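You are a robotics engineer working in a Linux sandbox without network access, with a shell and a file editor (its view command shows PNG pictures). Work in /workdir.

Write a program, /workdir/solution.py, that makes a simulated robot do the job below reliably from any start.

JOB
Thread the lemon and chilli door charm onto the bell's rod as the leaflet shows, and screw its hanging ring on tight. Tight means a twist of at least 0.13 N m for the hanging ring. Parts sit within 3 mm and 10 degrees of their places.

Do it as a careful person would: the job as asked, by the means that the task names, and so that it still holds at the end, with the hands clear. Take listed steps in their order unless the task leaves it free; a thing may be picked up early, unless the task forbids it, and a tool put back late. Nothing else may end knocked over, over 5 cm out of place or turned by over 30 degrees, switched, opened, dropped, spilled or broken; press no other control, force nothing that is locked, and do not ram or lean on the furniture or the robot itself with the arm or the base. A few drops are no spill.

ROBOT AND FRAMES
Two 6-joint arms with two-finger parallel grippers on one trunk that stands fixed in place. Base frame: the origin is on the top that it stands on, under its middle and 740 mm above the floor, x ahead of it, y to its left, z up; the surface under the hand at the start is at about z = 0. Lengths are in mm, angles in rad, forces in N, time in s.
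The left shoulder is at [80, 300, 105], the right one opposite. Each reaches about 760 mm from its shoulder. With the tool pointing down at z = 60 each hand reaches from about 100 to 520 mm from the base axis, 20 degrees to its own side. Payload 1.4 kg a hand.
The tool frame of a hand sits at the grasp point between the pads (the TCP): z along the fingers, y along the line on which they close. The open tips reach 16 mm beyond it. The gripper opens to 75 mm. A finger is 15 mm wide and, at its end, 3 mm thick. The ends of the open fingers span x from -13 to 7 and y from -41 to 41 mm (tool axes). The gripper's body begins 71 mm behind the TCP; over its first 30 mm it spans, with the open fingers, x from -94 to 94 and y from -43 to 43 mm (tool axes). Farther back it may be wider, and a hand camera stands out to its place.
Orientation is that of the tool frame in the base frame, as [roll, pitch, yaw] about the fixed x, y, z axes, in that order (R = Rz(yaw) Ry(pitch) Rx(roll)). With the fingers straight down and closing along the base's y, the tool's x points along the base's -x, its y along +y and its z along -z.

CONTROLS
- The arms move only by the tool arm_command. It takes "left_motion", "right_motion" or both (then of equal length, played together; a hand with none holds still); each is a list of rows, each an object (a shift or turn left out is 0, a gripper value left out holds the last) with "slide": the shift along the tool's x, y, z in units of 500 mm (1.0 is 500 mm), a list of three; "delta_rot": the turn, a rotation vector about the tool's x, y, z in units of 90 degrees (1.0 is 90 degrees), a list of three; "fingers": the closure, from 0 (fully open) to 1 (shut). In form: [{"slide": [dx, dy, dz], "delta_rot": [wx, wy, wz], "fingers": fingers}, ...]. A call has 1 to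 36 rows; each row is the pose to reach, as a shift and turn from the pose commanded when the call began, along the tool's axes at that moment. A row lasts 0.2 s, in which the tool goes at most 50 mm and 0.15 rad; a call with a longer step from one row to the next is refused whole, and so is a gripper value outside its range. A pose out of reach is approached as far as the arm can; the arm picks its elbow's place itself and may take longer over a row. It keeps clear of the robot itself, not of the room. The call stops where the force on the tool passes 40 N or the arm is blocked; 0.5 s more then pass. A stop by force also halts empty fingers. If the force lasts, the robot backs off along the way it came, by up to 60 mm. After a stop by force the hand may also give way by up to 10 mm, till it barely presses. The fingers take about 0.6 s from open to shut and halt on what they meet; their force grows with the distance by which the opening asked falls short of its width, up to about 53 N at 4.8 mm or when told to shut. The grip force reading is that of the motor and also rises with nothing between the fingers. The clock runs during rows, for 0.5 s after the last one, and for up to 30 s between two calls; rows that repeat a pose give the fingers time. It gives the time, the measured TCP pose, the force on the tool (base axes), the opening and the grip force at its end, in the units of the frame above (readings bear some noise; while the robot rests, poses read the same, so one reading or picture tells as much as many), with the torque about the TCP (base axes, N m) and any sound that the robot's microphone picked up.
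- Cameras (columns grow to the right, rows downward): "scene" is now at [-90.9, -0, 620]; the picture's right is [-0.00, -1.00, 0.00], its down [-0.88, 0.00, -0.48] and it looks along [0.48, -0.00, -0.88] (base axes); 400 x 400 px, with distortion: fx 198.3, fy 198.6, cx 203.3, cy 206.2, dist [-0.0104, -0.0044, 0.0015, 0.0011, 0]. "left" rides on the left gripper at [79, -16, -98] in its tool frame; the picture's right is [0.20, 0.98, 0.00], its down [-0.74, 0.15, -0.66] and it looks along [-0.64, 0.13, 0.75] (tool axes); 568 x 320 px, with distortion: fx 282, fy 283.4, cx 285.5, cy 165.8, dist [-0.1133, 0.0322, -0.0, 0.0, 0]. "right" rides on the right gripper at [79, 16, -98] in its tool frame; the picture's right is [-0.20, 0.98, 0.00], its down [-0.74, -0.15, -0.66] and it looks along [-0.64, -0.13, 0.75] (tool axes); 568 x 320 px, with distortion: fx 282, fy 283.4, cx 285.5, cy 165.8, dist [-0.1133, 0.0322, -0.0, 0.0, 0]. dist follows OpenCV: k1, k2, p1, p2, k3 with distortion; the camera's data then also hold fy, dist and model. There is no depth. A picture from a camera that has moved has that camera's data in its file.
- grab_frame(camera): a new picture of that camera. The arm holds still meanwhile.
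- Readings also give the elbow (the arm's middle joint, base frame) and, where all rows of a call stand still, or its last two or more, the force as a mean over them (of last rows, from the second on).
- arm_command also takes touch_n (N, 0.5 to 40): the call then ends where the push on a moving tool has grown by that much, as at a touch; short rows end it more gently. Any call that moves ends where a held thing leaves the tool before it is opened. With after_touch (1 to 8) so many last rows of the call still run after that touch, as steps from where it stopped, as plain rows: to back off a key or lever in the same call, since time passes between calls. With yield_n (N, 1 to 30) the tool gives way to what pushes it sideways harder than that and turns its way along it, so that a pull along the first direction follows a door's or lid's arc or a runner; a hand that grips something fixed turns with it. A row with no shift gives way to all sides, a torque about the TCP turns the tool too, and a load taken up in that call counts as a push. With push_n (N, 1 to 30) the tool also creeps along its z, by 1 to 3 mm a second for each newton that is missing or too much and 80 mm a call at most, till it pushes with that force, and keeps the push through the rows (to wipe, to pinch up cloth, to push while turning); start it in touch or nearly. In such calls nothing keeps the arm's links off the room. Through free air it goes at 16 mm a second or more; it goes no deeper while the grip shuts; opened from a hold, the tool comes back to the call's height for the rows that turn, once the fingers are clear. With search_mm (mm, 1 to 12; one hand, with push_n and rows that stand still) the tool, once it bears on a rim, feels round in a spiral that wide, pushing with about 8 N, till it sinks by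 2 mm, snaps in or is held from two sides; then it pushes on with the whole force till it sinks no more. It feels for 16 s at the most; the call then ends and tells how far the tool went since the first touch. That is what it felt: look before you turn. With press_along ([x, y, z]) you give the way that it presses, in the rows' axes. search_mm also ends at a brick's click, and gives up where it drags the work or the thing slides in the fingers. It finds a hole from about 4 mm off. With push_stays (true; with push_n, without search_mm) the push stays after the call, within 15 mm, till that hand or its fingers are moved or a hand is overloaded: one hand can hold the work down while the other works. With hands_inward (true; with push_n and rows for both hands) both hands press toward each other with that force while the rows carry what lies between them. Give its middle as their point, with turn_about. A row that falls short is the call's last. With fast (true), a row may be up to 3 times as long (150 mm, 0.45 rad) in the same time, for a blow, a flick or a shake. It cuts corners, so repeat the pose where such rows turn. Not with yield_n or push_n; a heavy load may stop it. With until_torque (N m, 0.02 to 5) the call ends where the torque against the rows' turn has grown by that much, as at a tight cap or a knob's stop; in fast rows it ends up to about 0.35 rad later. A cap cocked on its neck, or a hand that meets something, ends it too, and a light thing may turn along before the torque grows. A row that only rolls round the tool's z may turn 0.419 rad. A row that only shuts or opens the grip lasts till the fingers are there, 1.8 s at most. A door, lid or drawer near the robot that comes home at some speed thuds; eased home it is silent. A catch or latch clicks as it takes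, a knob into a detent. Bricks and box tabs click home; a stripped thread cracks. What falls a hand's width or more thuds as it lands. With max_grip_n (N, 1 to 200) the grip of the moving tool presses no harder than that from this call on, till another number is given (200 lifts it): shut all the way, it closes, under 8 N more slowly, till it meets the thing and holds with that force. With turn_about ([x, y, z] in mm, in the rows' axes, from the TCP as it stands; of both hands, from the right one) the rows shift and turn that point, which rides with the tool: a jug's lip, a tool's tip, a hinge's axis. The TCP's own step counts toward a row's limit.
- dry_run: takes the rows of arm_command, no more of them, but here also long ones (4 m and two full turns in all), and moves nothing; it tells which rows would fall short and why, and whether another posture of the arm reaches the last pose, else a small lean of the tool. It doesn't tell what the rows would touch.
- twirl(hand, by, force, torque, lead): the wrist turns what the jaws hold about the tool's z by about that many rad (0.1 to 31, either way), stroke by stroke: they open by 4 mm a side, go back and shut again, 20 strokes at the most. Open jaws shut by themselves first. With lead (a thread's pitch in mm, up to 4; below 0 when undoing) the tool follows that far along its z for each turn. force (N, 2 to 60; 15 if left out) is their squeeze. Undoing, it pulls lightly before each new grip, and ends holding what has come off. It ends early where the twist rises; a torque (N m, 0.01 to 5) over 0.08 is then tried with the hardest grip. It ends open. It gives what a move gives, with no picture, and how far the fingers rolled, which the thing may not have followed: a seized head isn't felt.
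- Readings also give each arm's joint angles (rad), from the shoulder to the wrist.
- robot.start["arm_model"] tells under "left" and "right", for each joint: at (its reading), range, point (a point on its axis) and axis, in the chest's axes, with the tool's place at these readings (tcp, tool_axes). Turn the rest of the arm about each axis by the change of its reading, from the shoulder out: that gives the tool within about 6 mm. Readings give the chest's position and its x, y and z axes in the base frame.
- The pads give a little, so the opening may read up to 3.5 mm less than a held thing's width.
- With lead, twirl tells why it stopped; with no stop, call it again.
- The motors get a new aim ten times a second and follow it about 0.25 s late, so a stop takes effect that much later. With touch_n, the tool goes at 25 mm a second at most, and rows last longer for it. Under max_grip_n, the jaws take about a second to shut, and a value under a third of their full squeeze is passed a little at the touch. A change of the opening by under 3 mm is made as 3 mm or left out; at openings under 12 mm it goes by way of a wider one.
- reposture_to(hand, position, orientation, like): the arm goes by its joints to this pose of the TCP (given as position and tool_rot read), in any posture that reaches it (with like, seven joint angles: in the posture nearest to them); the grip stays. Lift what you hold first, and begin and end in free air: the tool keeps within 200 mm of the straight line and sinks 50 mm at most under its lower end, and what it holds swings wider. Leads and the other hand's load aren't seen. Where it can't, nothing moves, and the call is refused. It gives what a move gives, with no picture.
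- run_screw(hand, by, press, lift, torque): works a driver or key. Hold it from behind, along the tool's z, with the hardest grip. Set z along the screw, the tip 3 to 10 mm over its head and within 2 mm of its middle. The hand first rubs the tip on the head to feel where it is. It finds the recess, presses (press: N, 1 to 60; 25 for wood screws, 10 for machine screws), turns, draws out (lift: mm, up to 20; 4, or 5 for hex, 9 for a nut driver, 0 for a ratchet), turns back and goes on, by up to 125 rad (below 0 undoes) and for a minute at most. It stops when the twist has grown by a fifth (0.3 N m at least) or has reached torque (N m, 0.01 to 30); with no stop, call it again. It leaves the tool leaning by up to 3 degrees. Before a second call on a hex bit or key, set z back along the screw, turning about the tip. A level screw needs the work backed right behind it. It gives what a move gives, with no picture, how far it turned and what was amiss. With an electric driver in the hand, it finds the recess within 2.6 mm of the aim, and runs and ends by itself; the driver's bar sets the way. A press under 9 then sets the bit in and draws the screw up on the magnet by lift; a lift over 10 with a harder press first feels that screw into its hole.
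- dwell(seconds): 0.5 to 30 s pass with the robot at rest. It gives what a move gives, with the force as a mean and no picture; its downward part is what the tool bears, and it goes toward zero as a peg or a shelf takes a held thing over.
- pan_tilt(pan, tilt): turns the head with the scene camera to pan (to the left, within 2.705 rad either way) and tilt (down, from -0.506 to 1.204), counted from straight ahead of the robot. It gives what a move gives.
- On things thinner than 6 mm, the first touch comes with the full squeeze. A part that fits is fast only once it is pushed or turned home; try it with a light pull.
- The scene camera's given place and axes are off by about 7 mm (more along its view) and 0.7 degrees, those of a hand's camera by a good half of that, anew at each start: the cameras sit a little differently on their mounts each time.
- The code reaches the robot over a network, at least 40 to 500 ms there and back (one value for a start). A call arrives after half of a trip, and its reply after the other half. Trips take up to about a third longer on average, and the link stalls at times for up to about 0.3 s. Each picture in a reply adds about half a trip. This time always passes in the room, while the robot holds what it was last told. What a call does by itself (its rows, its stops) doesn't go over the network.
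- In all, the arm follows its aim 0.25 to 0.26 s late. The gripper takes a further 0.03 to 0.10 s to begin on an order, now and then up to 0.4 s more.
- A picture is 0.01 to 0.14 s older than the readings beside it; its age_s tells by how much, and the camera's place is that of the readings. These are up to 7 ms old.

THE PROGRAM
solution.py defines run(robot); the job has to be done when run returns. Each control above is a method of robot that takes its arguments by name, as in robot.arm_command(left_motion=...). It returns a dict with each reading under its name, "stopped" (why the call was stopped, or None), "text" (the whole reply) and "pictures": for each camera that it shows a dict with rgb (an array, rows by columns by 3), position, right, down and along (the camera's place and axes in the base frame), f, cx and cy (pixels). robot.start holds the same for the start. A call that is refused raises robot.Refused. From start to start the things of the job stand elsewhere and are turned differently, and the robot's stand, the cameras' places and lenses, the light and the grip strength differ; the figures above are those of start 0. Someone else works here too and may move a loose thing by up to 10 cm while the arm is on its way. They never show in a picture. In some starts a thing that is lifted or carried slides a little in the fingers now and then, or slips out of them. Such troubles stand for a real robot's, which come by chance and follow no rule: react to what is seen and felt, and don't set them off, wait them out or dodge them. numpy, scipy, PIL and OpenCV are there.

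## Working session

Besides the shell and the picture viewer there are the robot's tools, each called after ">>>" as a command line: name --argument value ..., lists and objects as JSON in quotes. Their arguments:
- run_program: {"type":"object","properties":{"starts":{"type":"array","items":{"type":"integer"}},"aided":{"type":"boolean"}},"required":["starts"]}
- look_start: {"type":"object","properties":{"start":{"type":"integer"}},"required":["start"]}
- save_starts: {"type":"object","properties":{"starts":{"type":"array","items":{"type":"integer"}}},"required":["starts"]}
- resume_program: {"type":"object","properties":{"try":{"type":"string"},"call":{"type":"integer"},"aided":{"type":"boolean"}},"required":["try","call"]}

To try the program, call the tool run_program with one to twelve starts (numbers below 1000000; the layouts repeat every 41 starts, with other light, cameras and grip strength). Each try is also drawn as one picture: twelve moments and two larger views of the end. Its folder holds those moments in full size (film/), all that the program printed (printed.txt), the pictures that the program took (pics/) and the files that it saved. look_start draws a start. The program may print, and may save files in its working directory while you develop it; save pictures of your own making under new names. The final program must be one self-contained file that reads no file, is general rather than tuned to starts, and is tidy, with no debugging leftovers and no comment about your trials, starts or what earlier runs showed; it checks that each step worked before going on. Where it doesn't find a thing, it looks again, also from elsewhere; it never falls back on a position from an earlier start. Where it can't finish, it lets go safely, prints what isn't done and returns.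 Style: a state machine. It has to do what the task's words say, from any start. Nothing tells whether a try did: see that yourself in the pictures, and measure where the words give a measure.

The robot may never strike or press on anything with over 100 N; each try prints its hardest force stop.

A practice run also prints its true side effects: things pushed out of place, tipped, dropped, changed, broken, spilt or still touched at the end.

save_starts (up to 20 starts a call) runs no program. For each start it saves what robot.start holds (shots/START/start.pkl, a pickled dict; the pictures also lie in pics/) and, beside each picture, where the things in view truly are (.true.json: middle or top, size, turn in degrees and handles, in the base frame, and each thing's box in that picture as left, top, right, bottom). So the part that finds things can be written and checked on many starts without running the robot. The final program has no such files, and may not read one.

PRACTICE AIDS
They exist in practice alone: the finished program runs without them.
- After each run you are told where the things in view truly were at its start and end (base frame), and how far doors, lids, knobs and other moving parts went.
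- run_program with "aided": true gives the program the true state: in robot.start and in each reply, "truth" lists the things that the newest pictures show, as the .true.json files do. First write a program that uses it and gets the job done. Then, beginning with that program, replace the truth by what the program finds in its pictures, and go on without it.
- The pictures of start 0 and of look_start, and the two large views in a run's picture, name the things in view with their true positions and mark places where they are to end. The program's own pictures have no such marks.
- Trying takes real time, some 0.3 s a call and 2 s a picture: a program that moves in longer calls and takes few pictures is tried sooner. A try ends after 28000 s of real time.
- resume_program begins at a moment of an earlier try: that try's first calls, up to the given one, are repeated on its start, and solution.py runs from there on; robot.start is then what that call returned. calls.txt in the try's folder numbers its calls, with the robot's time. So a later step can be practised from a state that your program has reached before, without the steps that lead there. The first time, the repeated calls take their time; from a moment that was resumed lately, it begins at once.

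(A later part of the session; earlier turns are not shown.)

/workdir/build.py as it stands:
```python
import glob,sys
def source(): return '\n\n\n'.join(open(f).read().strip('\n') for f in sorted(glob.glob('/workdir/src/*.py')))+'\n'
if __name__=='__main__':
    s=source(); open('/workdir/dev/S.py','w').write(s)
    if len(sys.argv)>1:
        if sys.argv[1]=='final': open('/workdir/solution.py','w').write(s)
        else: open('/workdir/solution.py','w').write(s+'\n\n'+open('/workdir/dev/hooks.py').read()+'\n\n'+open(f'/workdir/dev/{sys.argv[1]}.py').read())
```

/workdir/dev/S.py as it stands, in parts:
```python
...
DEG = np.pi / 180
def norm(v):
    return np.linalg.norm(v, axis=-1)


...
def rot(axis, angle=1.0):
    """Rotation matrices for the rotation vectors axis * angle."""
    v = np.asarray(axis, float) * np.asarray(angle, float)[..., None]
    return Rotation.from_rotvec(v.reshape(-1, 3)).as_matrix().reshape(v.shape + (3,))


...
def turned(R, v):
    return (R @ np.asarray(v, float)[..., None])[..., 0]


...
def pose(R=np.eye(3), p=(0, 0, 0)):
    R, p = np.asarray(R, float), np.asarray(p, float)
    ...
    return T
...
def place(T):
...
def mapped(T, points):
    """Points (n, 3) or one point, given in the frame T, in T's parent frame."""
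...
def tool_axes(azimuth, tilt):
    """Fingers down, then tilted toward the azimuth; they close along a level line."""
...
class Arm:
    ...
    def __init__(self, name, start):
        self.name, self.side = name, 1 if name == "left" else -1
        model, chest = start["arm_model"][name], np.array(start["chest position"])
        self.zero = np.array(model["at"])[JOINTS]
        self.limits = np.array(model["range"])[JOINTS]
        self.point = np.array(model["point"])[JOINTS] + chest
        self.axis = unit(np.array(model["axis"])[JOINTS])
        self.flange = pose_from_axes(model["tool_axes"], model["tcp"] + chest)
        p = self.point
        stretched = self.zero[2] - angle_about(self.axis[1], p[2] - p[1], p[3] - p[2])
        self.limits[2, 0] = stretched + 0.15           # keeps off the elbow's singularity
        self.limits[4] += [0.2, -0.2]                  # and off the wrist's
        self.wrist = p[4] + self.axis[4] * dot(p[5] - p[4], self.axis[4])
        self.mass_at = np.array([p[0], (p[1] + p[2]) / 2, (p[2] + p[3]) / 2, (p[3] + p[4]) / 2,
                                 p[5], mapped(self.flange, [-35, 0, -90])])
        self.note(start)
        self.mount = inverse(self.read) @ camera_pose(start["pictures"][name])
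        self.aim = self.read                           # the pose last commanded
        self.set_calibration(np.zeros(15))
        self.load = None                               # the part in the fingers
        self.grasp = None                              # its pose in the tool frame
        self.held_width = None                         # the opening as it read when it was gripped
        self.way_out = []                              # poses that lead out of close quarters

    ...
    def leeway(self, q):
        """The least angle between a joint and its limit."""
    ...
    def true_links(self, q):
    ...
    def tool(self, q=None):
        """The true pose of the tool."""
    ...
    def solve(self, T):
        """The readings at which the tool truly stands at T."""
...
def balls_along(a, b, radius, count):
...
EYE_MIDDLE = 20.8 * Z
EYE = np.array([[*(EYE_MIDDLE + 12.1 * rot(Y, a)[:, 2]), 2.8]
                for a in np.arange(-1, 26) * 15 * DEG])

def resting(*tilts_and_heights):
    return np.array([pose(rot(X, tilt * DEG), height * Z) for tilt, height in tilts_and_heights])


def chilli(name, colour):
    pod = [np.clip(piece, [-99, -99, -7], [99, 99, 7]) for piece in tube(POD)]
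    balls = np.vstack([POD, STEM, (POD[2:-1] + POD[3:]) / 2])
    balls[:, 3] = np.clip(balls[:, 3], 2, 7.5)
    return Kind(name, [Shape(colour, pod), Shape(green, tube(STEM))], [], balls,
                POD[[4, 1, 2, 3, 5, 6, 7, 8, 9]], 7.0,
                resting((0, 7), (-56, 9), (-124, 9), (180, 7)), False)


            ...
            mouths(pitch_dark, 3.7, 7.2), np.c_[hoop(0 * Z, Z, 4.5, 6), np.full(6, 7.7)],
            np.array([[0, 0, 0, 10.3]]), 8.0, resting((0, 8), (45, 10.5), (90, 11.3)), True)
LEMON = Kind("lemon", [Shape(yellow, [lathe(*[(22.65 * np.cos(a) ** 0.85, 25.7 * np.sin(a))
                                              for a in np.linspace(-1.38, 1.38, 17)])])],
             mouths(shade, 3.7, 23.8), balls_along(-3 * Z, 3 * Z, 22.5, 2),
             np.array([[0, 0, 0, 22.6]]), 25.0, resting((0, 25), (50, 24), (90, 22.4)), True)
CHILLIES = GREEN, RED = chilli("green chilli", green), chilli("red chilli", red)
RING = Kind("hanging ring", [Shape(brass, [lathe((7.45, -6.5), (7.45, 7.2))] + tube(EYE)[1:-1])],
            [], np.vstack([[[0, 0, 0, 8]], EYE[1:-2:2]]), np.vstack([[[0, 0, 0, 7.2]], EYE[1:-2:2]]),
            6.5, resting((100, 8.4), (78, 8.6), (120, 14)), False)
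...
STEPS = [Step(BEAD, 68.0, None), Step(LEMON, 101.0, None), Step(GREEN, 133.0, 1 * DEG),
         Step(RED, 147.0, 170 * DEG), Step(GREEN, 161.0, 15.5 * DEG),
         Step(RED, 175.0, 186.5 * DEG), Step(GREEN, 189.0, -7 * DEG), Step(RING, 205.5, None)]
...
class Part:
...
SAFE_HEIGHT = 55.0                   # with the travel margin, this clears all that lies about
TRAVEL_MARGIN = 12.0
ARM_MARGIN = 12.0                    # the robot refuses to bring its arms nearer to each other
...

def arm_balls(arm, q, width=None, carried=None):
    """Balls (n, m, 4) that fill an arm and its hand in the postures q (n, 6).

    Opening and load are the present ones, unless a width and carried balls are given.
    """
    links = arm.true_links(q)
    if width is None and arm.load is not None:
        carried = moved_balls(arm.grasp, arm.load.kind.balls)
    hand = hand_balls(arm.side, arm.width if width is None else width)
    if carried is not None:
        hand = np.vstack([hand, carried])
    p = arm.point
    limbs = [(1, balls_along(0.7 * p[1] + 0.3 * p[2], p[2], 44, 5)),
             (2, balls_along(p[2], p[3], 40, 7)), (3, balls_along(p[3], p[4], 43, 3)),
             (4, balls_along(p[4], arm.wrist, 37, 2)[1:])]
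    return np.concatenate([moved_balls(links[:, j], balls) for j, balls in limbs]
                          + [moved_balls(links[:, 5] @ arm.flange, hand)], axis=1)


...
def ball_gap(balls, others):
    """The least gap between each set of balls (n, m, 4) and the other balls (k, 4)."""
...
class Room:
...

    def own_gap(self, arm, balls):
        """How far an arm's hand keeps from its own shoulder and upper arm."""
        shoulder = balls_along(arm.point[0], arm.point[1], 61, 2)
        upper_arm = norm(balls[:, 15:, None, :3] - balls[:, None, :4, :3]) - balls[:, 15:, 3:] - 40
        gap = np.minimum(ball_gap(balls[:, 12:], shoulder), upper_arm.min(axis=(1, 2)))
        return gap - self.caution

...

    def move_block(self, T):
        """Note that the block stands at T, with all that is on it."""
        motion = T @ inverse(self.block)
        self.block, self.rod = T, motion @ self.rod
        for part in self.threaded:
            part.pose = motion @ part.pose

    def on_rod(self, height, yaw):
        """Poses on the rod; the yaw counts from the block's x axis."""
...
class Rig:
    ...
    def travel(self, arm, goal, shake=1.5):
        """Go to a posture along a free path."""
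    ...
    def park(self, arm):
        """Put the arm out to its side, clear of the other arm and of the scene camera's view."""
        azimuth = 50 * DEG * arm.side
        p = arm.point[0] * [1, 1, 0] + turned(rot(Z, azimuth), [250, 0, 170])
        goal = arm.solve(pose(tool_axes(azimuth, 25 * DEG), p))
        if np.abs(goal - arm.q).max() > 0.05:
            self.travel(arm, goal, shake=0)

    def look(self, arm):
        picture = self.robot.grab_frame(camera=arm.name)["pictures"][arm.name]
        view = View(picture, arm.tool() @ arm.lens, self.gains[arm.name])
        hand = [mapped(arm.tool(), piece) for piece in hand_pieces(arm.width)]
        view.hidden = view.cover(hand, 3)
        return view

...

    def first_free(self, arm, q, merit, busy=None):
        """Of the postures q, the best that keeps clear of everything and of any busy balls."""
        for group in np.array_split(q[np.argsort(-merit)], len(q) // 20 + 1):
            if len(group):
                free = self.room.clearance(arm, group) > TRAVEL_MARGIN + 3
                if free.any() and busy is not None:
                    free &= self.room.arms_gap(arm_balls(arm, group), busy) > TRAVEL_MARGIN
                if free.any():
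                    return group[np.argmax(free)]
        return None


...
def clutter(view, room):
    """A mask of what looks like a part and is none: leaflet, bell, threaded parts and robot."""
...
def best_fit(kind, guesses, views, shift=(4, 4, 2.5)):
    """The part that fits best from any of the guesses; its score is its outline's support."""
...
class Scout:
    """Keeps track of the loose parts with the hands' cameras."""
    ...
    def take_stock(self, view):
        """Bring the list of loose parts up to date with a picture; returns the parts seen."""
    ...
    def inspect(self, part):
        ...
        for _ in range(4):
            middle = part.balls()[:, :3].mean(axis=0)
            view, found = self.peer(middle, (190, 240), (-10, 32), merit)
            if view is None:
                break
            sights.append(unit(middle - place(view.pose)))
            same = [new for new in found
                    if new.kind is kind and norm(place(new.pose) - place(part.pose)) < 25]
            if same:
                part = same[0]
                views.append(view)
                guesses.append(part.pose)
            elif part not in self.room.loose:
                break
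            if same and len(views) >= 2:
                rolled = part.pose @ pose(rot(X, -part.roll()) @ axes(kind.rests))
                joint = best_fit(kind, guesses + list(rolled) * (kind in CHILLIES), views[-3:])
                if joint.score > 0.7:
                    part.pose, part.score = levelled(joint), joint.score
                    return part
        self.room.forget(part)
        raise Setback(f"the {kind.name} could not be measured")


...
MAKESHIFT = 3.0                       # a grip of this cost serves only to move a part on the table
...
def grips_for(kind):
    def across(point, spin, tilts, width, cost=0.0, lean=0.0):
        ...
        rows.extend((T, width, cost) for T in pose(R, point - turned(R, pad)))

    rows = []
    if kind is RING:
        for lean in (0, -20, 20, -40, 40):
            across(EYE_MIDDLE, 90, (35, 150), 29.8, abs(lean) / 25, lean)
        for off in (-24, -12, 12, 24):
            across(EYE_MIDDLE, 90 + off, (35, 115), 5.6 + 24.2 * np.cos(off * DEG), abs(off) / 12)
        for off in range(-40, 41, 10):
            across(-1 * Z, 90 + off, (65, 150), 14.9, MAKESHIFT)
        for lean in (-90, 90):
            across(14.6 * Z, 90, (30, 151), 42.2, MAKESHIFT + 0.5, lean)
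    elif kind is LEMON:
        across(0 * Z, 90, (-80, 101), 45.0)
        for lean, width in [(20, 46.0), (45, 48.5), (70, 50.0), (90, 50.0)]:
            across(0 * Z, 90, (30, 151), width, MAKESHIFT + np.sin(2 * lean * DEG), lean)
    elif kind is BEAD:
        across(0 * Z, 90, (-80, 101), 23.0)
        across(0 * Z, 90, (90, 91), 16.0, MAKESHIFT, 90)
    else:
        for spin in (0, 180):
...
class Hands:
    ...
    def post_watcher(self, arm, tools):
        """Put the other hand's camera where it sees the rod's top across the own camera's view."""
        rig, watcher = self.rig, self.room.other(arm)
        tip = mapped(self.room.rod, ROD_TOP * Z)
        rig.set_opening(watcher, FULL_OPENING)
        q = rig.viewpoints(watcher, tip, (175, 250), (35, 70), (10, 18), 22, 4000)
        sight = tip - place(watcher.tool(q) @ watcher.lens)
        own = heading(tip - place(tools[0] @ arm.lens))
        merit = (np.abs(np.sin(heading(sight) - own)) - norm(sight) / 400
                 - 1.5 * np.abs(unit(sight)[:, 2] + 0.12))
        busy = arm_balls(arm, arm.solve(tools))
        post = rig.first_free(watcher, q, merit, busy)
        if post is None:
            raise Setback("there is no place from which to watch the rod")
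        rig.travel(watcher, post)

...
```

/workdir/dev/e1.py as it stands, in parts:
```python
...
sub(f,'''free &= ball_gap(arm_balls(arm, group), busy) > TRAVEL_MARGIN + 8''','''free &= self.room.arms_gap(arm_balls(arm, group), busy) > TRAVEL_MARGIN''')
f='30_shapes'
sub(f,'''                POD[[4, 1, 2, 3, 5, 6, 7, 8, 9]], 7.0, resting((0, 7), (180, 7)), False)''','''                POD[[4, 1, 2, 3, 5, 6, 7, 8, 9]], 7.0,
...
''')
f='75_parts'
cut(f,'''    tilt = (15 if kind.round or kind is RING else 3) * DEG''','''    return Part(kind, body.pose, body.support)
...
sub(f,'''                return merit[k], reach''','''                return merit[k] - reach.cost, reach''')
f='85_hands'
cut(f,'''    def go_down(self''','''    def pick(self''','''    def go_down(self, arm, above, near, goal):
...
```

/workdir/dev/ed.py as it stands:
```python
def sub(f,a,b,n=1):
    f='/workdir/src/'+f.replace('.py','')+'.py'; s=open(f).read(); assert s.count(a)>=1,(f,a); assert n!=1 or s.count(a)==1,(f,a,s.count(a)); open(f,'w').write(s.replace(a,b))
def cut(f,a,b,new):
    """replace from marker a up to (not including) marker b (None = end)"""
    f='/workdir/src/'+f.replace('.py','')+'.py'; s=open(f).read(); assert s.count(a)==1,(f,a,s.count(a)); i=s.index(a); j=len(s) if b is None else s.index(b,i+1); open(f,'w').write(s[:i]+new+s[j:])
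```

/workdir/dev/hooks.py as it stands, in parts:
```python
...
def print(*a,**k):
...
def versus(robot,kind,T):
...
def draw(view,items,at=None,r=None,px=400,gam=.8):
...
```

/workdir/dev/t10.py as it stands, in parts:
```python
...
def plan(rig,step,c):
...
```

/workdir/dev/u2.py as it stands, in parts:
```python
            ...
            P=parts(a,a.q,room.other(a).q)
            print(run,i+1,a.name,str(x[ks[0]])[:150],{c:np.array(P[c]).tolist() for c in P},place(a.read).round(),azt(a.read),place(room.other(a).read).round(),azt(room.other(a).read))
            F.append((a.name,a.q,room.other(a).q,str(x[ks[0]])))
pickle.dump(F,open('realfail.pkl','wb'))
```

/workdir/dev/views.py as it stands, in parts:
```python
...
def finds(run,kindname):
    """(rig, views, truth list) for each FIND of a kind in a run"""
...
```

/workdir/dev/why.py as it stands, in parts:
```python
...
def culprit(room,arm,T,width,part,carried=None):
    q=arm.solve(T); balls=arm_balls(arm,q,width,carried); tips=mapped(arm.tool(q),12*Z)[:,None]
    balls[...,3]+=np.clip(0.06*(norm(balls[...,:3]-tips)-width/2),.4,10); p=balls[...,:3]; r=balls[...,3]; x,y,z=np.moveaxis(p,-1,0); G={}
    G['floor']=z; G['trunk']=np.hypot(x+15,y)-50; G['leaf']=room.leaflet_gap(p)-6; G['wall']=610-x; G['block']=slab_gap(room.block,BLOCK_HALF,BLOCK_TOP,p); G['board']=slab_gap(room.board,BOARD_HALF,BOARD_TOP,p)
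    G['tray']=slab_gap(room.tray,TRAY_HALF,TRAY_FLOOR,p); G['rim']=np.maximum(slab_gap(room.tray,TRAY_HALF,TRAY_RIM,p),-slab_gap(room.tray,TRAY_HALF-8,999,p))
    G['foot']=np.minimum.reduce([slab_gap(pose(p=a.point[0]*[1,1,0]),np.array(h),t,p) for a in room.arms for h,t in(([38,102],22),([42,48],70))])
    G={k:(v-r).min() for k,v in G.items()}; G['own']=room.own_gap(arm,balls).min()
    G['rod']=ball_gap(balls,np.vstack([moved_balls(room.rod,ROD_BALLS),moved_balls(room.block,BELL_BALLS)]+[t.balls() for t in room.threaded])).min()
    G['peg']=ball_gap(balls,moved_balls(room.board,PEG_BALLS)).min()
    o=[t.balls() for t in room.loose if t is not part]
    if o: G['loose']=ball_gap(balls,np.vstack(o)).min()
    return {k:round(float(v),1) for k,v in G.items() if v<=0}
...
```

>>> run_program --starts '[164,170,171,179,182,185,187,195]' --aided true

```text
start 164: the program ran to its end; ended at 360 s after 120 calls; force stops 0; side effects: charm ring is still touched; picture: runs/035_start164/film.png
truly, at the start (base frame, mm): coal bead middle [378.0, 241.0, 10.0], turned 75.0 degrees; resin lemon middle [250.0, 259.0, 35.0], turned 50.0 degrees; resin chilli middle [192.0, -208.0, 11.0], turned -84.0 degrees; resin chilli middle [321.0, -209.0, 11.0], turned -95.0 degrees; resin chilli middle [133.0, -206.0, 7.0], turned -76.0 degrees; resin chilli middle [278.0, -209.0, 11.0], turned -86.0 degrees; resin chilli middle [360.0, -211.0, 11.0], turned 94.0 degrees; hanging ring middle [338.0, 200.0, 8.0], turned 179.0 degrees; chilli tray middle [276.0, -210.0, 6.0], turned -90.0 degrees; lemon board middle [246.0, 190.0, 12.0], turned -90.0 degrees; charm leaflet middle [529.0, 34.0, 133.0], turned -86.0 degrees; bell rod middle [236.0, -10.0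, 114.0], turned -90.0 degrees; threading block middle [236.0, -10.0, 14.0], turned -90.0 degrees
truly, at the end (base frame, mm): coal bead middle [378.0, 241.0, 10.0], turned 75.0 degrees; resin lemon middle [250.0, 259.0, 35.0], turned 50.0 degrees; resin chilli middle [192.0, -208.0, 11.0], turned -84.0 degrees; resin chilli middle [321.0, -209.0, 11.0], turned -95.0 degrees; resin chilli middle [133.0, -206.0, 7.0], turned -76.0 degrees; resin chilli middle [278.0, -209.0, 11.0], turned -86.0 degrees; resin chilli middle [360.0, -211.0, 11.0], turned 94.0 degrees; hanging ring middle [382.0, 303.0, 64.0], turned 0.0 degrees; lemon board middle [246.0, 190.0, 12.0], turned -90.0 degrees; charm leaflet middle [529.0, 34.0, 133.0], turned -86.0 degrees; chilli tray middle [276.0, -210.0, 6.0], turned -90.0 degrees; bell rod middle [236.0, -10.0, 114.0], turned -90.0 degrees; threading block middle [236.0, -10.0, 14.0], turned -90.0 degrees
calls 120 t 359.6 real 307 cpu 47

start 170: the program ran to its end; ended at 187 s after 52 calls; force stops 0; side effects: charm ring is still touched; picture: runs/035_start170/film.png
truly, at the start (base frame, mm): coal bead middle [250.0, 366.0, 18.0], turned 94.0 degrees; resin lemon middle [420.0, 298.0, 22.0], turned -55.0 degrees; resin chilli middle [284.0, -213.0, 7.0], turned -10.0 degrees; resin chilli middle [370.0, -109.0, 11.0], turned -95.0 degrees; resin chilli middle [281.0, -111.0, 11.0], turned 86.0 degrees; resin chilli middle [328.0, -109.0, 11.0], turned -86.0 degrees; resin chilli middle [410.0, -111.0, 11.0], turned 94.0 degrees; hanging ring middle [346.0, 198.0, 10.0], turned 110.0 degrees; lemon board middle [296.0, 290.0, 12.0], turned -90.0 degrees; chilli tray middle [326.0, -110.0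, 6.0], turned -90.0 degrees; charm leaflet middle [567.0, 119.0, 133.0], turned -88.0 degrees; bell rod middle [286.0, 90.0, 114.0], turned -90.0 degrees; threading block middle [286.0, 90.0, 14.0], turned -90.0 degrees
truly, at the end (base frame, mm): coal bead middle [250.0, 366.0, 18.0], turned 94.0 degrees; resin lemon middle [420.0, 298.0, 22.0], turned -55.0 degrees; resin chilli middle [284.0, -213.0, 7.0], turned -10.0 degrees; resin chilli middle [370.0, -109.0, 11.0], turned -95.0 degrees; resin chilli middle [281.0, -111.0, 11.0], turned 86.0 degrees; resin chilli middle [328.0, -109.0, 11.0], turned -86.0 degrees; resin chilli middle [410.0, -111.0, 11.0], turned 94.0 degrees; hanging ring middle [345.0, 188.0, 69.0], turned 111.0 degrees; bell rod middle [286.0, 90.0, 114.0], turned -90.0 degrees; threading block middle [286.0, 90.0, 14.0], turned -90.0 degrees; lemon board middle [296.0, 290.0, 12.0], turned -90.0 degrees; charm leaflet middle [567.0, 119.0, 133.0], turned -88.0 degrees; chilli tray middle [326.0, -110.0, 6.0], turned -90.0 degrees
calls 52 t 186.0 real 153 cpu 25

start 171: the program ran to its end; ended at 203 s after 69 calls; force stops 0; side effects: charm ring is still touched; picture: runs/035_start171/film.png
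truly, at the start (base frame, mm): coal bead middle [264.0, 326.0, 18.0], turned 103.0 degrees; resin lemon middle [292.0, 421.0, 35.0], turned 61.0 degrees; resin chilli middle [242.0, -58.0, 11.0], turned -84.0 degrees; resin chilli middle [371.0, -59.0, 11.0], turned -95.0 degrees; resin chilli middle [281.0, -61.0, 11.0], turned 86.0 degrees; resin chilli middle [328.0, -59.0, 11.0], turned -86.0 degrees; resin chilli middle [410.0, -61.0, 11.0], turned 94.0 degrees; hanging ring middle [213.0, 300.0, 13.0], turned -50.0 degrees; lemon board middle [296.0, 340.0, 12.0], turned -90.0 degrees; bell rod middle [286.0, 140.0, 114.0], turned -90.0 degrees; threading block middle [286.0, 140.0, 14.0], turned -90.0 degrees; chilli tray middle [326.0, -60.0, 6.0], turned -90.0 degrees; charm leaflet middle [566.0, 79.0, 133.0], turned -90.0 degrees
truly, at the end (base frame, mm): coal bead middle [264.0, 326.0, 18.0], turned 103.0 degrees; resin lemon middle [292.0, 421.0, 35.0], turned 61.0 degrees; resin chilli middle [242.0, -58.0, 11.0], turned -84.0 degrees; resin chilli middle [371.0, -59.0, 11.0], turned -95.0 degrees; resin chilli middle [281.0, -61.0, 11.0], turned 86.0 degrees; resin chilli middle [328.0, -59.0, 11.0], turned -86.0 degrees; resin chilli middle [410.0, -61.0, 11.0], turned 94.0 degrees; hanging ring middle [159.0, 452.0, 67.0], turned 123.0 degrees; lemon board middle [296.0, 340.0, 12.0], turned -90.0 degrees; bell rod middle [286.0, 140.0, 114.0], turned -90.0 degrees; threading block middle [286.0, 140.0, 14.0], turned -90.0 degrees
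calls 69 t 202.8 real 174 cpu 27

start 179: the program ran to its end; ended at 380 s after 114 calls; force stops 0; side effects: none; picture: runs/035_start179/film.png
truly, at the start (base frame, mm): coal bead middle [239.0, 316.0, 18.0], turned 88.0 degrees; resin lemon middle [414.0, 352.0, 22.0], turned -97.0 degrees; resin chilli middle [192.0, -108.0, 11.0], turned -84.0 degrees; resin chilli middle [321.0, -109.0, 11.0], turned -95.0 degrees; resin chilli middle [231.0, -111.0, 11.0], turned 86.0 degrees; resin chilli middle [278.0, -109.0, 11.0], turned -86.0 degrees; resin chilli middle [360.0, -111.0, 11.0], turned 94.0 degrees; hanging ring middle [149.0, 306.0, 14.0], turned -124.0 degrees; lemon board middle [236.0, 284.0, 12.0], turned -78.0 degrees; chilli tray middle [276.0, -110.0, 6.0], turned -90.0 degrees; bell rod middle [236.0, 90.0, 114.0], turned -90.0 degrees; threading block middle [236.0, 90.0, 14.0], turned -90.0 degrees; charm leaflet middle [536.0, -29.0, 133.0], turned -94.0 degrees
truly, at the end (base frame, mm): coal bead middle [239.0, 316.0, 18.0], turned 88.0 degrees; resin lemon middle [414.0, 352.0, 22.0], turned -97.0 degrees; resin chilli middle [192.0, -108.0, 11.0], turned -84.0 degrees; resin chilli middle [321.0, -109.0, 11.0], turned -95.0 degrees; resin chilli middle [231.0, -111.0, 11.0], turned 86.0 degrees; resin chilli middle [278.0, -109.0, 11.0], turned -86.0 degrees; resin chilli middle [360.0, -111.0, 11.0], turned 94.0 degrees; hanging ring middle [149.0, 306.0, 14.0], turned -124.0 degrees; lemon board middle [236.0, 284.0, 12.0], turned -78.0 degrees; chilli tray middle [276.0, -110.0, 6.0], turned -90.0 degrees; bell rod middle [236.0, 90.0, 114.0], turned -90.0 degrees; threading block middle [236.0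, 90.0, 14.0], turned -90.0 degrees
calls 114 t 379.4 real 283 cpu 40

start 182: the program ran to its end; ended at 207 s after 64 calls; force stops 0; side effects: none; picture: runs/035_start182/film.png
truly, at the start (base frame, mm): coal bead middle [314.0, 126.0, 18.0], turned -166.0 degrees; resin lemon middle [362.0, 210.0, 35.0], turned 73.0 degrees; resin chilli middle [170.0, -245.0, 9.0], turned -54.0 degrees; resin chilli middle [371.0, -259.0, 11.0], turned -95.0 degrees; resin chilli middle [281.0, -261.0, 11.0], turned 86.0 degrees; resin chilli middle [328.0, -259.0, 11.0], turned -86.0 degrees; resin chilli middle [410.0, -261.0, 11.0], turned 94.0 degrees; hanging ring middle [333.0, 41.0, 6.0], turned -72.0 degrees; chilli tray middle [326.0, -260.0, 6.0], turned -90.0 degrees; lemon board middle [296.0, 140.0, 12.0], turned -90.0 degrees; charm leaflet middle [604.0, -118.0, 133.0], turned -89.0 degrees; bell rod middle [286.0, -60.0, 114.0], turned -90.0 degrees; threading block middle [286.0, -60.0, 14.0], turned -90.0 degrees
truly, at the end (base frame, mm): coal bead middle [314.0, 126.0, 18.0], turned -166.0 degrees; resin lemon middle [362.0, 210.0, 35.0], turned 73.0 degrees; resin chilli middle [170.0, -245.0, 9.0], turned -54.0 degrees; resin chilli middle [371.0, -259.0, 11.0], turned -95.0 degrees; resin chilli middle [281.0, -261.0, 11.0], turned 86.0 degrees; resin chilli middle [328.0, -259.0, 11.0], turned -86.0 degrees; resin chilli middle [410.0, -261.0, 11.0], turned 94.0 degrees; hanging ring middle [333.0, 41.0, 6.0], turned -72.0 degrees; chilli tray middle [326.0, -260.0, 6.0], turned -90.0 degrees; lemon board middle [296.0, 140.0, 12.0], turned -90.0 degrees
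calls 64 t 207.1 real 183 cpu 38

start 185: the program ran to its end; ended at 341 s after 97 calls; force stops 0; side effects: none; picture: runs/035_start185/film.png
truly, at the start (base frame, mm): coal bead middle [214.0, 297.0, 18.0], turned 132.0 degrees; resin lemon middle [309.0, 271.0, 35.0], turned -67.0 degrees; resin chilli middle [118.0, -148.0, 7.0], turned 88.0 degrees; resin chilli middle [321.0, -159.0, 11.0], turned -95.0 degrees; resin chilli middle [231.0, -161.0, 11.0], turned 86.0 degrees; resin chilli middle [278.0, -159.0, 11.0], turned -86.0 degrees; resin chilli middle [360.0, -161.0, 11.0], turned 94.0 degrees; hanging ring middle [157.0, 260.0, 12.0], turned -51.0 degrees; lemon board middle [250.0, 244.0, 12.0], turned -85.0 degrees; chilli tray middle [276.0, -160.0, 6.0], turned -90.0 degrees; charm leaflet middle [546.0, 102.0, 133.0], turned -92.0 degrees; bell rod middle [236.0, 40.0, 114.0], turned -90.0 degrees; threading block middle [236.0, 40.0, 14.0], turned -90.0 degrees
truly, at the end (base frame, mm): coal bead middle [214.0, 297.0, 18.0], turned 132.0 degrees; resin lemon middle [309.0, 271.0, 35.0], turned -67.0 degrees; resin chilli middle [118.0, -148.0, 7.0], turned 88.0 degrees; resin chilli middle [321.0, -159.0, 11.0], turned -95.0 degrees; resin chilli middle [231.0, -161.0, 11.0], turned 86.0 degrees; resin chilli middle [278.0, -159.0, 11.0], turned -86.0 degrees; resin chilli middle [360.0, -161.0, 11.0], turned 94.0 degrees; hanging ring middle [157.0, 260.0, 12.0], turned -51.0 degrees; lemon board middle [250.0, 244.0, 12.0], turned -85.0 degrees; chilli tray middle [276.0, -160.0, 6.0], turned -90.0 degrees
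calls 97 t 340.8 real 251 cpu 33

start 187: the program ran to its end; ended at 253 s after 77 calls; force stops 0; side effects: none; picture: runs/035_start187/film.png
truly, at the start (base frame, mm): resin lemon middle [281.0, 325.0, 35.0], turned 134.0 degrees; resin chilli middle [173.0, -44.0, 7.0], turned 104.0 degrees; resin chilli middle [371.0, -59.0, 11.0], turned -95.0 degrees; resin chilli middle [281.0, -61.0, 11.0], turned 86.0 degrees; resin chilli middle [328.0, -59.0, 11.0], turned -86.0 degrees; resin chilli middle [410.0, -61.0, 11.0], turned 94.0 degrees; hanging ring middle [210.0, 268.0, 9.0], turned 22.0 degrees; lemon board middle [296.0, 340.0, 12.0], turned -90.0 degrees; charm leaflet middle [576.0, 204.0, 133.0], turned -94.0 degrees; bell rod middle [286.0, 140.0, 114.0], turned -90.0 degrees; threading block middle [286.0, 140.0, 14.0], turned -90.0 degrees; chilli tray middle [326.0, -60.0, 6.0], turned -90.0 degrees
truly, at the end (base frame, mm): coal bead middle [291.0, 230.0, 11.0], turned 178.0 degrees; resin lemon middle [281.0, 325.0, 35.0], turned 134.0 degrees; resin chilli middle [173.0, -44.0, 7.0], turned 104.0 degrees; resin chilli middle [371.0, -59.0, 11.0], turned -95.0 degrees; resin chilli middle [281.0, -61.0, 11.0], turned 86.0 degrees; resin chilli middle [328.0, -59.0, 11.0], turned -86.0 degrees; resin chilli middle [410.0, -61.0, 11.0], turned 94.0 degrees; hanging ring middle [210.0, 268.0, 9.0], turned 22.0 degrees; lemon board middle [296.0, 340.0, 12.0], turned -90.0 degrees; bell rod middle [286.0, 140.0, 114.0], turned -90.0 degrees; threading block middle [286.0, 140.0, 14.0], turned -90.0 degrees
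calls 77 t 253.0 real 205 cpu 37

start 195: the program ran to its end; ended at 286 s after 94 calls; force stops 0; side effects: charm ring is still touched; picture: runs/035_start195/film.png
truly, at the start (base frame, mm): coal bead middle [372.0, 374.0, 8.0], turned 74.0 degrees; resin lemon middle [294.0, 257.0, 35.0], turned 45.0 degrees; resin chilli middle [172.0, -181.0, 7.0], turned -82.0 degrees; resin chilli middle [371.0, -159.0, 11.0], turned -95.0 degrees; resin chilli middle [281.0, -161.0, 11.0], turned 86.0 degrees; resin chilli middle [328.0, -159.0, 11.0], turned -86.0 degrees; resin chilli middle [410.0, -161.0, 11.0], turned 94.0 degrees; hanging ring middle [290.0, 146.0, 8.0], turned 97.0 degrees; lemon board middle [296.0, 240.0, 12.0], turned -90.0 degrees; chilli tray middle [326.0, -160.0, 6.0], turned -90.0 degrees; charm leaflet middle [566.0, 85.0, 133.0], turned -88.0 degrees; bell rod middle [286.0, 40.0, 114.0], turned -90.0 degrees; threading block middle [286.0, 40.0, 14.0], turned -90.0 degrees
truly, at the end (base frame, mm): coal bead middle [372.0, 374.0, 8.0], turned 74.0 degrees; resin lemon middle [294.0, 257.0, 35.0], turned 45.0 degrees; resin chilli middle [172.0, -181.0, 7.0], turned -82.0 degrees; resin chilli middle [371.0, -159.0, 11.0], turned -95.0 degrees; resin chilli middle [281.0, -161.0, 11.0], turned 86.0 degrees; resin chilli middle [328.0, -159.0, 11.0], turned -86.0 degrees; resin chilli middle [410.0, -161.0, 11.0], turned 94.0 degrees; hanging ring middle [141.0, 77.0, 62.0], turned 103.0 degrees; bell rod middle [286.0, 40.0, 114.0], turned -90.0 degrees; threading block middle [286.0, 40.0, 14.0], turned -90.0 degrees; lemon board middle [296.0, 240.0, 12.0], turned -90.0 degrees; chilli tray middle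 [326.0, -160.0, 6.0], turned -90.0 degrees; charm leaflet middle [566.0, 85.0, 133.0], turned -88.0 degrees
calls 94 t 285.7 real 235 cpu 41
```

```bash
cd /workdir/dev; for k in 164 170 171 179 182 185 187 195; do echo == $k; grep -v "survey\|calibrate\|recover\|FAILED\|Not done\|give_up\|clear\|calls" ../runs/035_start$k/dev.txt | sed 's/\[[0-9]*s cpu [0-9]*\]//; s/^ *[0-9]* //; s/hangi //; s/  */ /g' | uniq -c | cut -c6-120; done; python - <<'E'
import cv2,numpy as np,os
o=[]
for k in (164,179,182,185,187,195):
    f=f'../runs/035_start{k}/sheet0.png'
    o.append(cv2.imread(f)[:280,:560] if os.path.exists(f) else np.zeros((280,560,3),np.uint8))
cv2.imwrite('v.png',cv2.resize(np.vstack([np.hstack(o[:3]),np.hstack(o[3:])]),None,fx=.8,fy=.8,interpolation=cv2.INTER_AREA))
E
```

```text
== 164
 1 CALIBRATE: the left arm was stopped: left hand out of reach, approached as far as the arm can
 1 #60 find [336. 202. 5.] err [-1.6 1.6 -3.2] tilt 89/90 yaw -0 0.88 left az-1 t15 r1 w42+16
 1 #67 pick w 41.5 [323. 203. 65.] err [-3.2 0.1 -1. ] tilt 90/90 yaw 180
 1 #72 lay_down 
 1 #76 find [383. 336. 3.] err [-3.1 0.4 -3.3] tilt 100/100 yaw 0 0.94 left az91 t-5 r5 w15+16
 1 #84 pick w 14.2 [386. 340. 63.] err [-2.3 2.2 -2.1] tilt 100/100 yaw -180
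 1 #90 lay_down 
 1 #94 find [380. 304. 3.] err [-0.7 1.7 -2.8] tilt 100/100 yaw -1 0.90 left az-91 t-5 r-0 w15+16
 1 #103 pick w 14.2 [380. 300. 63.] err [-1.1 0.9 -2.2] tilt 100/100 yaw -179
 1 #108 lay_down 
 1 #112 find [381. 305. 4.] err [-1. 1.9 -2.2] tilt 100/100 yaw -0 0.93 left az-91 t-0 r-0 w30+16
 1 #120 pick w 28.4 [381. 304. 62.] err [-0.8 1.3 -1.7] tilt 101/100 yaw 180
== 170
 1 #44 find [345. 198. 8.] err [-1.5 0.3 -1.5] tilt 84/83 yaw -1 0.83 left az17 t6 r14 w29+16
 1 #52 pick w 27.6 [343. 188. 68.] err [-2.1 -0.3 -0.5] tilt 81/81 yaw -180
== 171
 1 #43 find [212. 302. 13.] err [-1.4 2.3 0. ] tilt 120/119 yaw 3 0.80 left az-122 t-25 r-9 w15+16
 1 #51 pick w 13.9 [206. 278. 74.] err [-1.2 0.1 -0. ] tilt 118/119 yaw -178
 1 #57 lay_down 
 1 #61 find [152. 451. 5.] err [-2.9 2.6 -1.3] tilt 100/100 yaw -1 0.90 left az31 t-10 r-0 w30+16
 1 #69 pick w 28.5 [157. 454. 67.] err [-2. 1.6 -0.3] tilt 101/101 yaw 179
== 179
 5 FIND: the hanging ring could not be measured
== 182
 5 FIND: no hanging ring can be taken as it lies
== 185
 1 #43 find [155. 262. 9.] err [-2.2 2.3 -2.6] tilt 105/107 yaw 2 0.83 right az-36 t1 r15 w42+5
 1 PICK: the right arm was stopped: right hand out of reach, approached as far as the arm can
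 1 FIND: the hanging ring could not be measured
 1 #69 find [154. 263. 13.] err [-2.8 3. 1.1] tilt 107/107 yaw 1 0.88 right az-36 t-10 r17 w42+16
 1 PICK: the right arm was stopped: right hand out of reach, approached as far as the arm can
 1 FIND: the hanging ring could not be measured
 1 #91 find [154. 265. 10.] err [-3. 4.7 -1.7] tilt 107/107 yaw 1 0.86 right az-36 t-0 r17 w42+5
 1 PICK: the right arm was stopped: right hand out of reach, approached as far as the arm can
== 187
 1 #48 find [209. 270. 10.] err [-1.3 2. 0.7] tilt 85/85 yaw -1 0.90 right az-26 t3 r22 w30+5
 1 PICK: the right hand was stopped on its way down
 4 FIND: no hanging ring can be taken as it lies
== 195
 1 CALIBRATE: the left arm was stopped: left hand out of reach, approached as far as the arm can
 1 #66 find [289. 146. 8.] err [-1.2 -0.1 0. ] tilt 87/87 yaw -1 0.86 left az-85 t13 r3 w42+16
 1 #74 pick w 41.6 [284. 157. 68.] err [-1. 0.9 0. ] tilt 87/88 yaw 180
 1 #79 lay_down 
 1 #84 find [141. 81. 7.] err [-1.8 -0.2 0.6] tilt 101/100 yaw 0 0.96 right az17 t-1 r4 w30+16
 1 #94 pick w 28.3 [141. 78. 63.] err [0.3 1. 1.2] tilt 99/101 yaw -179
```

View /workdir/dev/v.png

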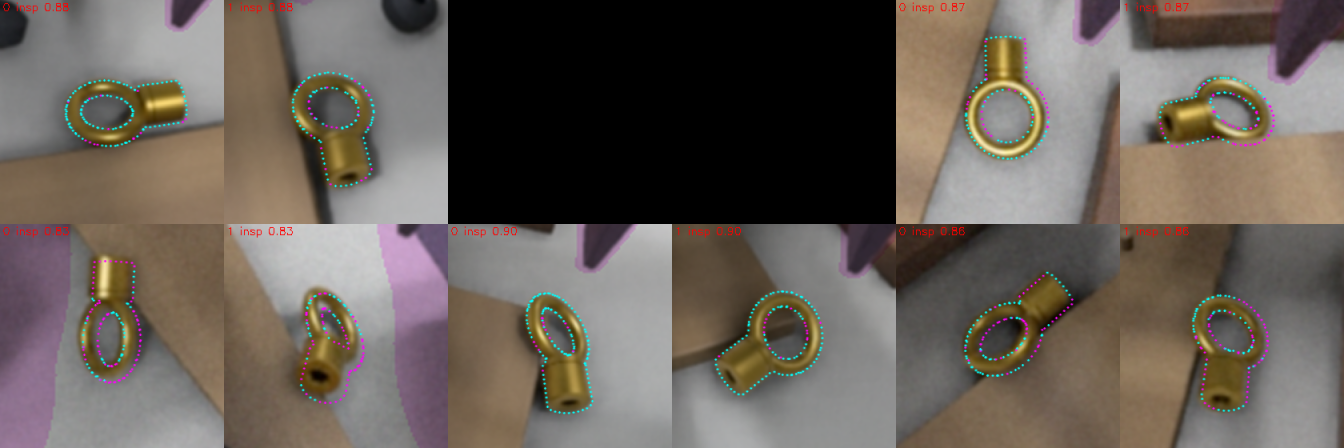

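```bash
cd /workdir/dev; export OMP_NUM_THREADS=1 OPENBLAS_NUM_THREADS=1; sed -i "s/for run in \[.*\]:/import sys\nfor run in [os.path.basename(f) for f in sorted(glob.glob(f'..\/runs\/{sys.argv[1]}_*'))]:/; s/realfail.pkl/realfail2.pkl/; s/str(x\[ks\[0\]\])\[:150\]/re.findall(r': (.*?);',str(x[ks[0]]))[0][-22:]/" u2.py; python u2.py 035; python lg.py 035_start187 52 56; cat > u11.py <<'E'
from views import *
ims=[]
for run,c in(('035_start179',[149,306,14]),('035_start185',[157,260,12])):
  for rig,n,l,V,T in list(finds(run,'hangi|ring'))[:2]:
    for v in V[-4:]:
        v.hidden=v.hidden|clutter(v,rig.room) if v is V[-1] else v.hidden
        ims.append(draw(v,[],c,90,200)); print(run,n,place(v.pose).round(),end=';')
ims+=[ims[0]*0]*(-len(ims)%7)
cv2.imwrite('v.png',np.vstack([np.hstack(ims[i:i+7]) for i in range(0,len(ims),7)])[...,::-1])
E
python u11.py
```

```text
035_start164 16 left  meet the robot's body {'trunk': [41, 105], 'foot': [54, 131], 'sh': [11, 131], 'ua': 41, 'other': [302, 105, 2]} [ 99. 135. 112.] az-65 t38 r5 [ 222. -493.  171.] az-50 t25 r-0
035_start185 46 right uld meet the other arm {'trunk': [61, 6], 'foot': [352, 105], 'sh': [381, 105], 'ua': 226, 'other': [-4, 131, 1]} [181. 241. 107.] az-37 t-1 r18 [223. 485. 167.] az50 t24 r-1
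035_start185 72 right uld meet the other arm {'trunk': [66, 7], 'foot': [347, 105], 'sh': [382, 105], 'ua': 234, 'other': [-7, 131, 1]} [163. 247.  99.] az-37 t-11 r19 [226. 484. 167.] az50 t24 r-1
035_start185 94 right uld meet the other arm {'trunk': [62, 6], 'foot': [349, 105], 'sh': [380, 105], 'ua': 229, 'other': [-5, 131, 0]} [180. 241. 102.] az-37 t-2 r19 [223. 485. 168.] az50 t24 r-0
035_start187 55 right uld meet the other arm {'trunk': [72, 4], 'foot': [386, 110], 'sh': [402, 12], 'ua': 242, 'other': [18, 131, 0]} [212. 259.  41.] az-29 t2 r23 [213. 498. 176.] az51 t28 r3
035_start195 18 left  meet the robot's body {'trunk': [80, 105], 'foot': [59, 131], 'sh': [7, 131], 'ua': 36, 'other': [309, 105, 2]} [139. 150. 108.] az-54 t34 r9 [ 223. -493.  173.] az-50 t25 r0
52 right 21 f  d [ 132.3 -192.4  -16.2] p [205.2, 239.9, 91.3] w 74.9 g 0.0 F [0.3, -0.4, 0.2] T [-0.02, -0.03, 0.0]  
53 right 1 f 0.536 d [0 0 0] p [204.8, 240.2, 91.2] w 34.9 g 0.1 F [-0.3, -0.8, 0.6] T [-0.02, -0.01, 0.01]  
54 grab_frame {'camera': 'right'}
55 right 19 f  d [ 4.3 -6.5 65.2] p [212.4, 258.9, 41.4] w 34.9 g 0.0 F [2.6, 9.2, 3.6] T [-0.07, 0.05, 0.07]  
56 right 8 f  d [ -1.7  -1.4 -51.9] p [203.6, 239.4, 75.2] w 34.9 g 0.2 F [-2.0, -7.8, -2.7] T [0.08, -0.04, -0.02]  
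035_start179 63 [ 99.  59. 202.];035_start179 63 [127. 232. 195.];035_start179 63 [165. 424. 213.];035_start179 63 [234. 265. 218.];035_start179 73 [123. 245. 222.];035_start179 73 [194. 413. 193.];035_start179 73 [265. 200. 198.];035_start179 73 [234. 265. 220.];035_start185 43 [236. 160. 263.];035_start185 43 [153. 191. 231.];035_start185 43 [233. 360. 205.];035_start185 58 [140. 197. 211.];035_start185 58 [161. 325. 210.];035_start185 58 [ 47. 192. 205.];035_start185 58 [102.  93. 137.];
```

View /workdir/dev/v.png

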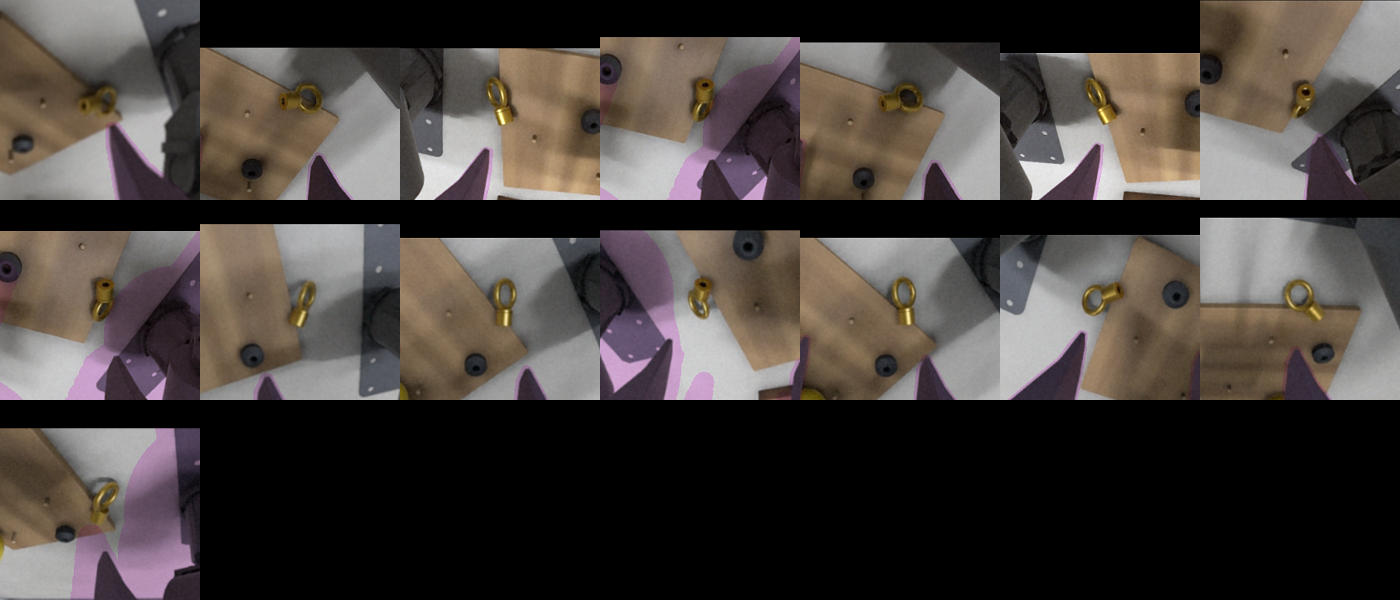

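```bash
cd /workdir/dev; export OMP_NUM_THREADS=1 OPENBLAS_NUM_THREADS=1; grep -n "own_gap\|arm_balls\|\.spare(" ../src/*.py | grep -v 50_room | cut -c1-150; cat > e2.py <<'E'
from ed import *
f='50_room'
cut(f,'def arm_balls','    if width is None and','''def arm_balls(arm, q, width=None, carried=None, as_read=False):
    """Balls (n, m, 4) that fill an arm and its hand in the postures q (n, 6).

    Opening and load are the present ones, unless a width and carried balls are given.
    """
    links = arm.links(q) if as_read else arm.true_links(q)
''')
cut(f,'    def own_gap','    def move_block','''    def robot_gap(self, arm, balls, other_q):
        """How far an arm keeps from itself and from the other one in any of its postures.

        The robot refuses moves by its readings, so the balls are to be those as read.
        """
        other = self.other(arm)
        own, others = (balls_along(*each.point[:2], 59, 2) for each in (arm, other))
        others = np.vstack([others, *arm_balls(other, np.atleast_2d(other_q), as_read=True)])
        upper_arm = norm(balls[:, 15:, None, :3] - balls[:, None, :4, :3]) - balls[:, 15:, 3:] - 40
        return np.minimum.reduce([ball_gap(balls[:, 12:], own), upper_arm.min(axis=(1, 2)),
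                                  ball_gap(balls, others) - ARM_MARGIN]) - self.caution

    def clearance(self, arm, q, other_q=None):
        """How far the arm keeps from everything when it travels through the postures q."""
        other_q = self.other(arm).q if other_q is None else other_q
        gap = np.minimum(self.gap(arm_balls(arm, q), SAFE_HEIGHT),
                         self.robot_gap(arm, arm_balls(arm, q, as_read=True), other_q))
        return np.where(arm.leeway(q) > 0.015, gap, -999)

    def spare(self, arm, q, width, skip, carried=None):
        """The room to spare in close work, beyond a margin that grows away from the fingertips.

        The other arm is taken to be parked.
        """
        balls, read = (arm_balls(arm, q, width, carried, as_read) for as_read in (False, True))
        tips = mapped(arm.tool(q), 12 * Z)[:, None]
        balls[..., 3] += np.clip(0.06 * (norm(balls[..., :3] - tips) - width / 2), 0.4, 10)
        return np.minimum(self.gap(balls, 0, skip),
                          self.robot_gap(arm, read, self.other(arm).parked) - 9)

''')
sub('20_arm','''        self.load = None   ''','''        outward = 50 * DEG * self.side
        spot = p[0] * [1, 1, 0] + turned(rot(Z, outward), [250, 0, 170])
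        self.parked = self.solve(pose(tool_axes(outward, 25 * DEG), spot))
        self.load = None   ''')
f='60_rig'
cut(f,'''        azimuth = 50 * DEG * arm.side''','''    def look(self''','''        if np.abs(arm.parked - arm.q).max() > 0.05:
            self.travel(arm, arm.parked, shake=0)

''')
cut(f,'''    def first_free''','''                if free.any():
                    return''','''    def first_free(self, arm, q, merit, other_q=None):
        """Of the postures q, the best that keeps clear; the other arm may be given postures."""
        for group in np.array_split(q[np.argsort(-merit)], len(q) // 20 + 1):
            if len(group):
                free = self.room.clearance(arm, group, other_q) > TRAVEL_MARGIN + 3
''')
sub('85_hands','''        busy = arm_balls(arm, arm.solve(tools))
        post = rig.first_free(watcher, q, merit, busy)''','''        post = rig.first_free(watcher, q, merit, np.vstack([arm.q, arm.solve(tools)]))''')
f='30_shapes'
cut(f,'def resting','def chilli','''def resting(*rows):
    """Poses from a height, a tilt about x and a spin about the hole."""
    height, tilt, spin = np.array(rows, float).T
    return pose(rot(X, tilt * DEG) @ rot(Z, spin * DEG), height[:, None] * Z)


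''')
sub(f,'resting((0, 7), (-56, 9), (-124, 9), (180, 7))','resting((7, 0, 0), (9, -56, 0), (9, -124, 0), (7, 180, 0))')
sub(f,' resting((0, 8), (45, 10.5), (90, 11.3))','\n            resting((8, 0, 0), (10.5, 45, 0), (11.3, 90, 0))')
sub(f,' resting((0, 25), (50, 24), (90, 22.4))','\n             resting((25, 0, 0), (24, 50, 0), (22.4, 90, 0))')
cut(f,'''            [], np.vstack([[[0, 0, 0, 8]]''','KINDS =','''            [], np.vstack([[[0, 0, 0, 7.6]], EYE[1:-2:2]]),
            np.vstack([[[0, 0, 0, 7.2]], EYE[1:-2:2]]), 6.5,
            resting((8.4, 100, 0), (8.6, 78, 0), (14, 120, 0), (11, 105, 45), (11, 105, -45)),
            False)
''')
f='80_plan'
cut(f,'''        for off in range(-40, 41, 10):''','''    elif kind is LEMON''','''        for off, lean in itertools.product(range(-72, 73, 12), (0, -12, 12)):
            across(-1 * Z, 90 + off, (55, 160), 14.9, MAKESHIFT + abs(lean) / 12, lean)
        for side, off in itertools.product((-90, 90), (0, -15, 15)):
            across(EYE_MIDDLE - 6.5 * rot(Y, off * DEG)[:, 2], 90, (10, 171), 42.4,
                   MAKESHIFT + 0.5 + abs(off) / 15, side + off)
''')
f='75_parts'
cut(f,'''            if same:
                part = same[0]''','''                rolled = part''','''            if not same and part not in self.room.loose:
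                break
            part = same[0] if same else part
            views.append(view)
            guesses.append(part.pose)
            if len(views) >= 2:
''')
E
python e2.py; cd ..; python build.py; cd dev; sed -i "s/G\['own'\]=room.own_gap(arm,balls).min()/G['own']=room.robot_gap(arm,arm_balls(arm,q,width,carried,True),room.other(arm).parked).min()-9/" why.py; cat > u12.py <<'E'
from views import *
from why import why
import t10,sys
t10.V=1; out={}
for k in (164,170,171,179,182,185,187,195):
    run=f'035_start{k}'
    for rig,n,l,V,T in list(finds(run,'hangi|ring'))[:1]:
        room=rig.room; sc=Scout(rig); room.loose=[]; G=[]; VV=[]
        for a in rig.arms: a.q=a.parked
        for v in V:
            f=[p for p in sc.take_stock(v) if p.kind is RING]; G+=[p.pose for p in f]; print('%.2f'%f[0].score if f else '-',end=' ')
        p=best_fit(RING,G,V[-2:]); room.loose=[x for x in room.loose if x.kind is not RING]+[p]; room.seen[:]=True
        room.threaded=[Part(t.kind,room.on_rod(t.seat,t.yaw or 0)) for t in STEPS[:7]]; out[k]=p.pose
        print(k,versus(p,{'truth':T}),'roll',round(np.arcsin(p.pose[2,0])/DEG),t10.plan(rig,STEPS[7],[p])[1],flush=True)
pickle.dump(out,open('rings.pkl','wb'))
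E
python u12.py
```

```text
../src/60_rig.py:133:                    free &= self.room.arms_gap(arm_balls(arm, group), busy) > TRAVEL_MARGIN
../src/75_parts.py:13:        limbs = arm_balls(arm, arm.q[None])[0]
../src/80_plan.py:85:        return self.room.spare(arm, arm.solve(tools), width, [part],
../src/85_hands.py:127:        busy = arm_balls(arm, arm.solve(tools))
../src/88_ring.py:46:            if self.room.spare(arm, q, self.OPENING, [self.ring]).min() > 0:
0.85 0.90 0.83 164 hangi 0.86 [-1.7  1.4 -1.9] tilt 90/90 yaw -1 roll 26  h via l az-2 t4 r-0 w42+16 PUT AWAY l az88 t10 r2 w28+16
0.77 0.82 0.83 170 hangi 0.83 [-1.4  0.4 -1.8] tilt 84/83 yaw -1 roll 27  h l az60 t-2 r16 w30+10
- 0.71 0.83 0.74 171 hangi 0.80 [-1.3  2.5 -0.9] tilt 119/119 yaw 3 roll 17  h via l az-115 t-14 r2 w15+16 >az47 t-1 r-21 l az30 t-10 r-0 w30+16
- - - - - 0.67 - - 0.80 179 hangi 0.68 [-7.3  2.2 -8.2] tilt 108/114 yaw -5 roll -39  h NO PLAN
0.85 0.90 0.83 182 hangi 0.86 [-2.8  0.2 -2.1] tilt 100/100 yaw -0 roll 3  h NO PLAN
0.83 0.62 0.89 185 hangi 0.91 [-1.9  2.2 -0.6] tilt 107/107 yaw 0 roll 39  h NO PLAN
- 0.87 - 0.91 0.87 187 hangi 0.89 [-1.2  2.   0.7] tilt 85/85 yaw -1 roll 34  h NO PLAN
0.70 0.83 0.90 195 hangi 0.86 [-0.9 -0.2 -0.4] tilt 87/87 yaw -1 roll 25  h via l az-85 t35 r3 w42+16 PUT AWAY l az5 t3 r1 w28+16
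```

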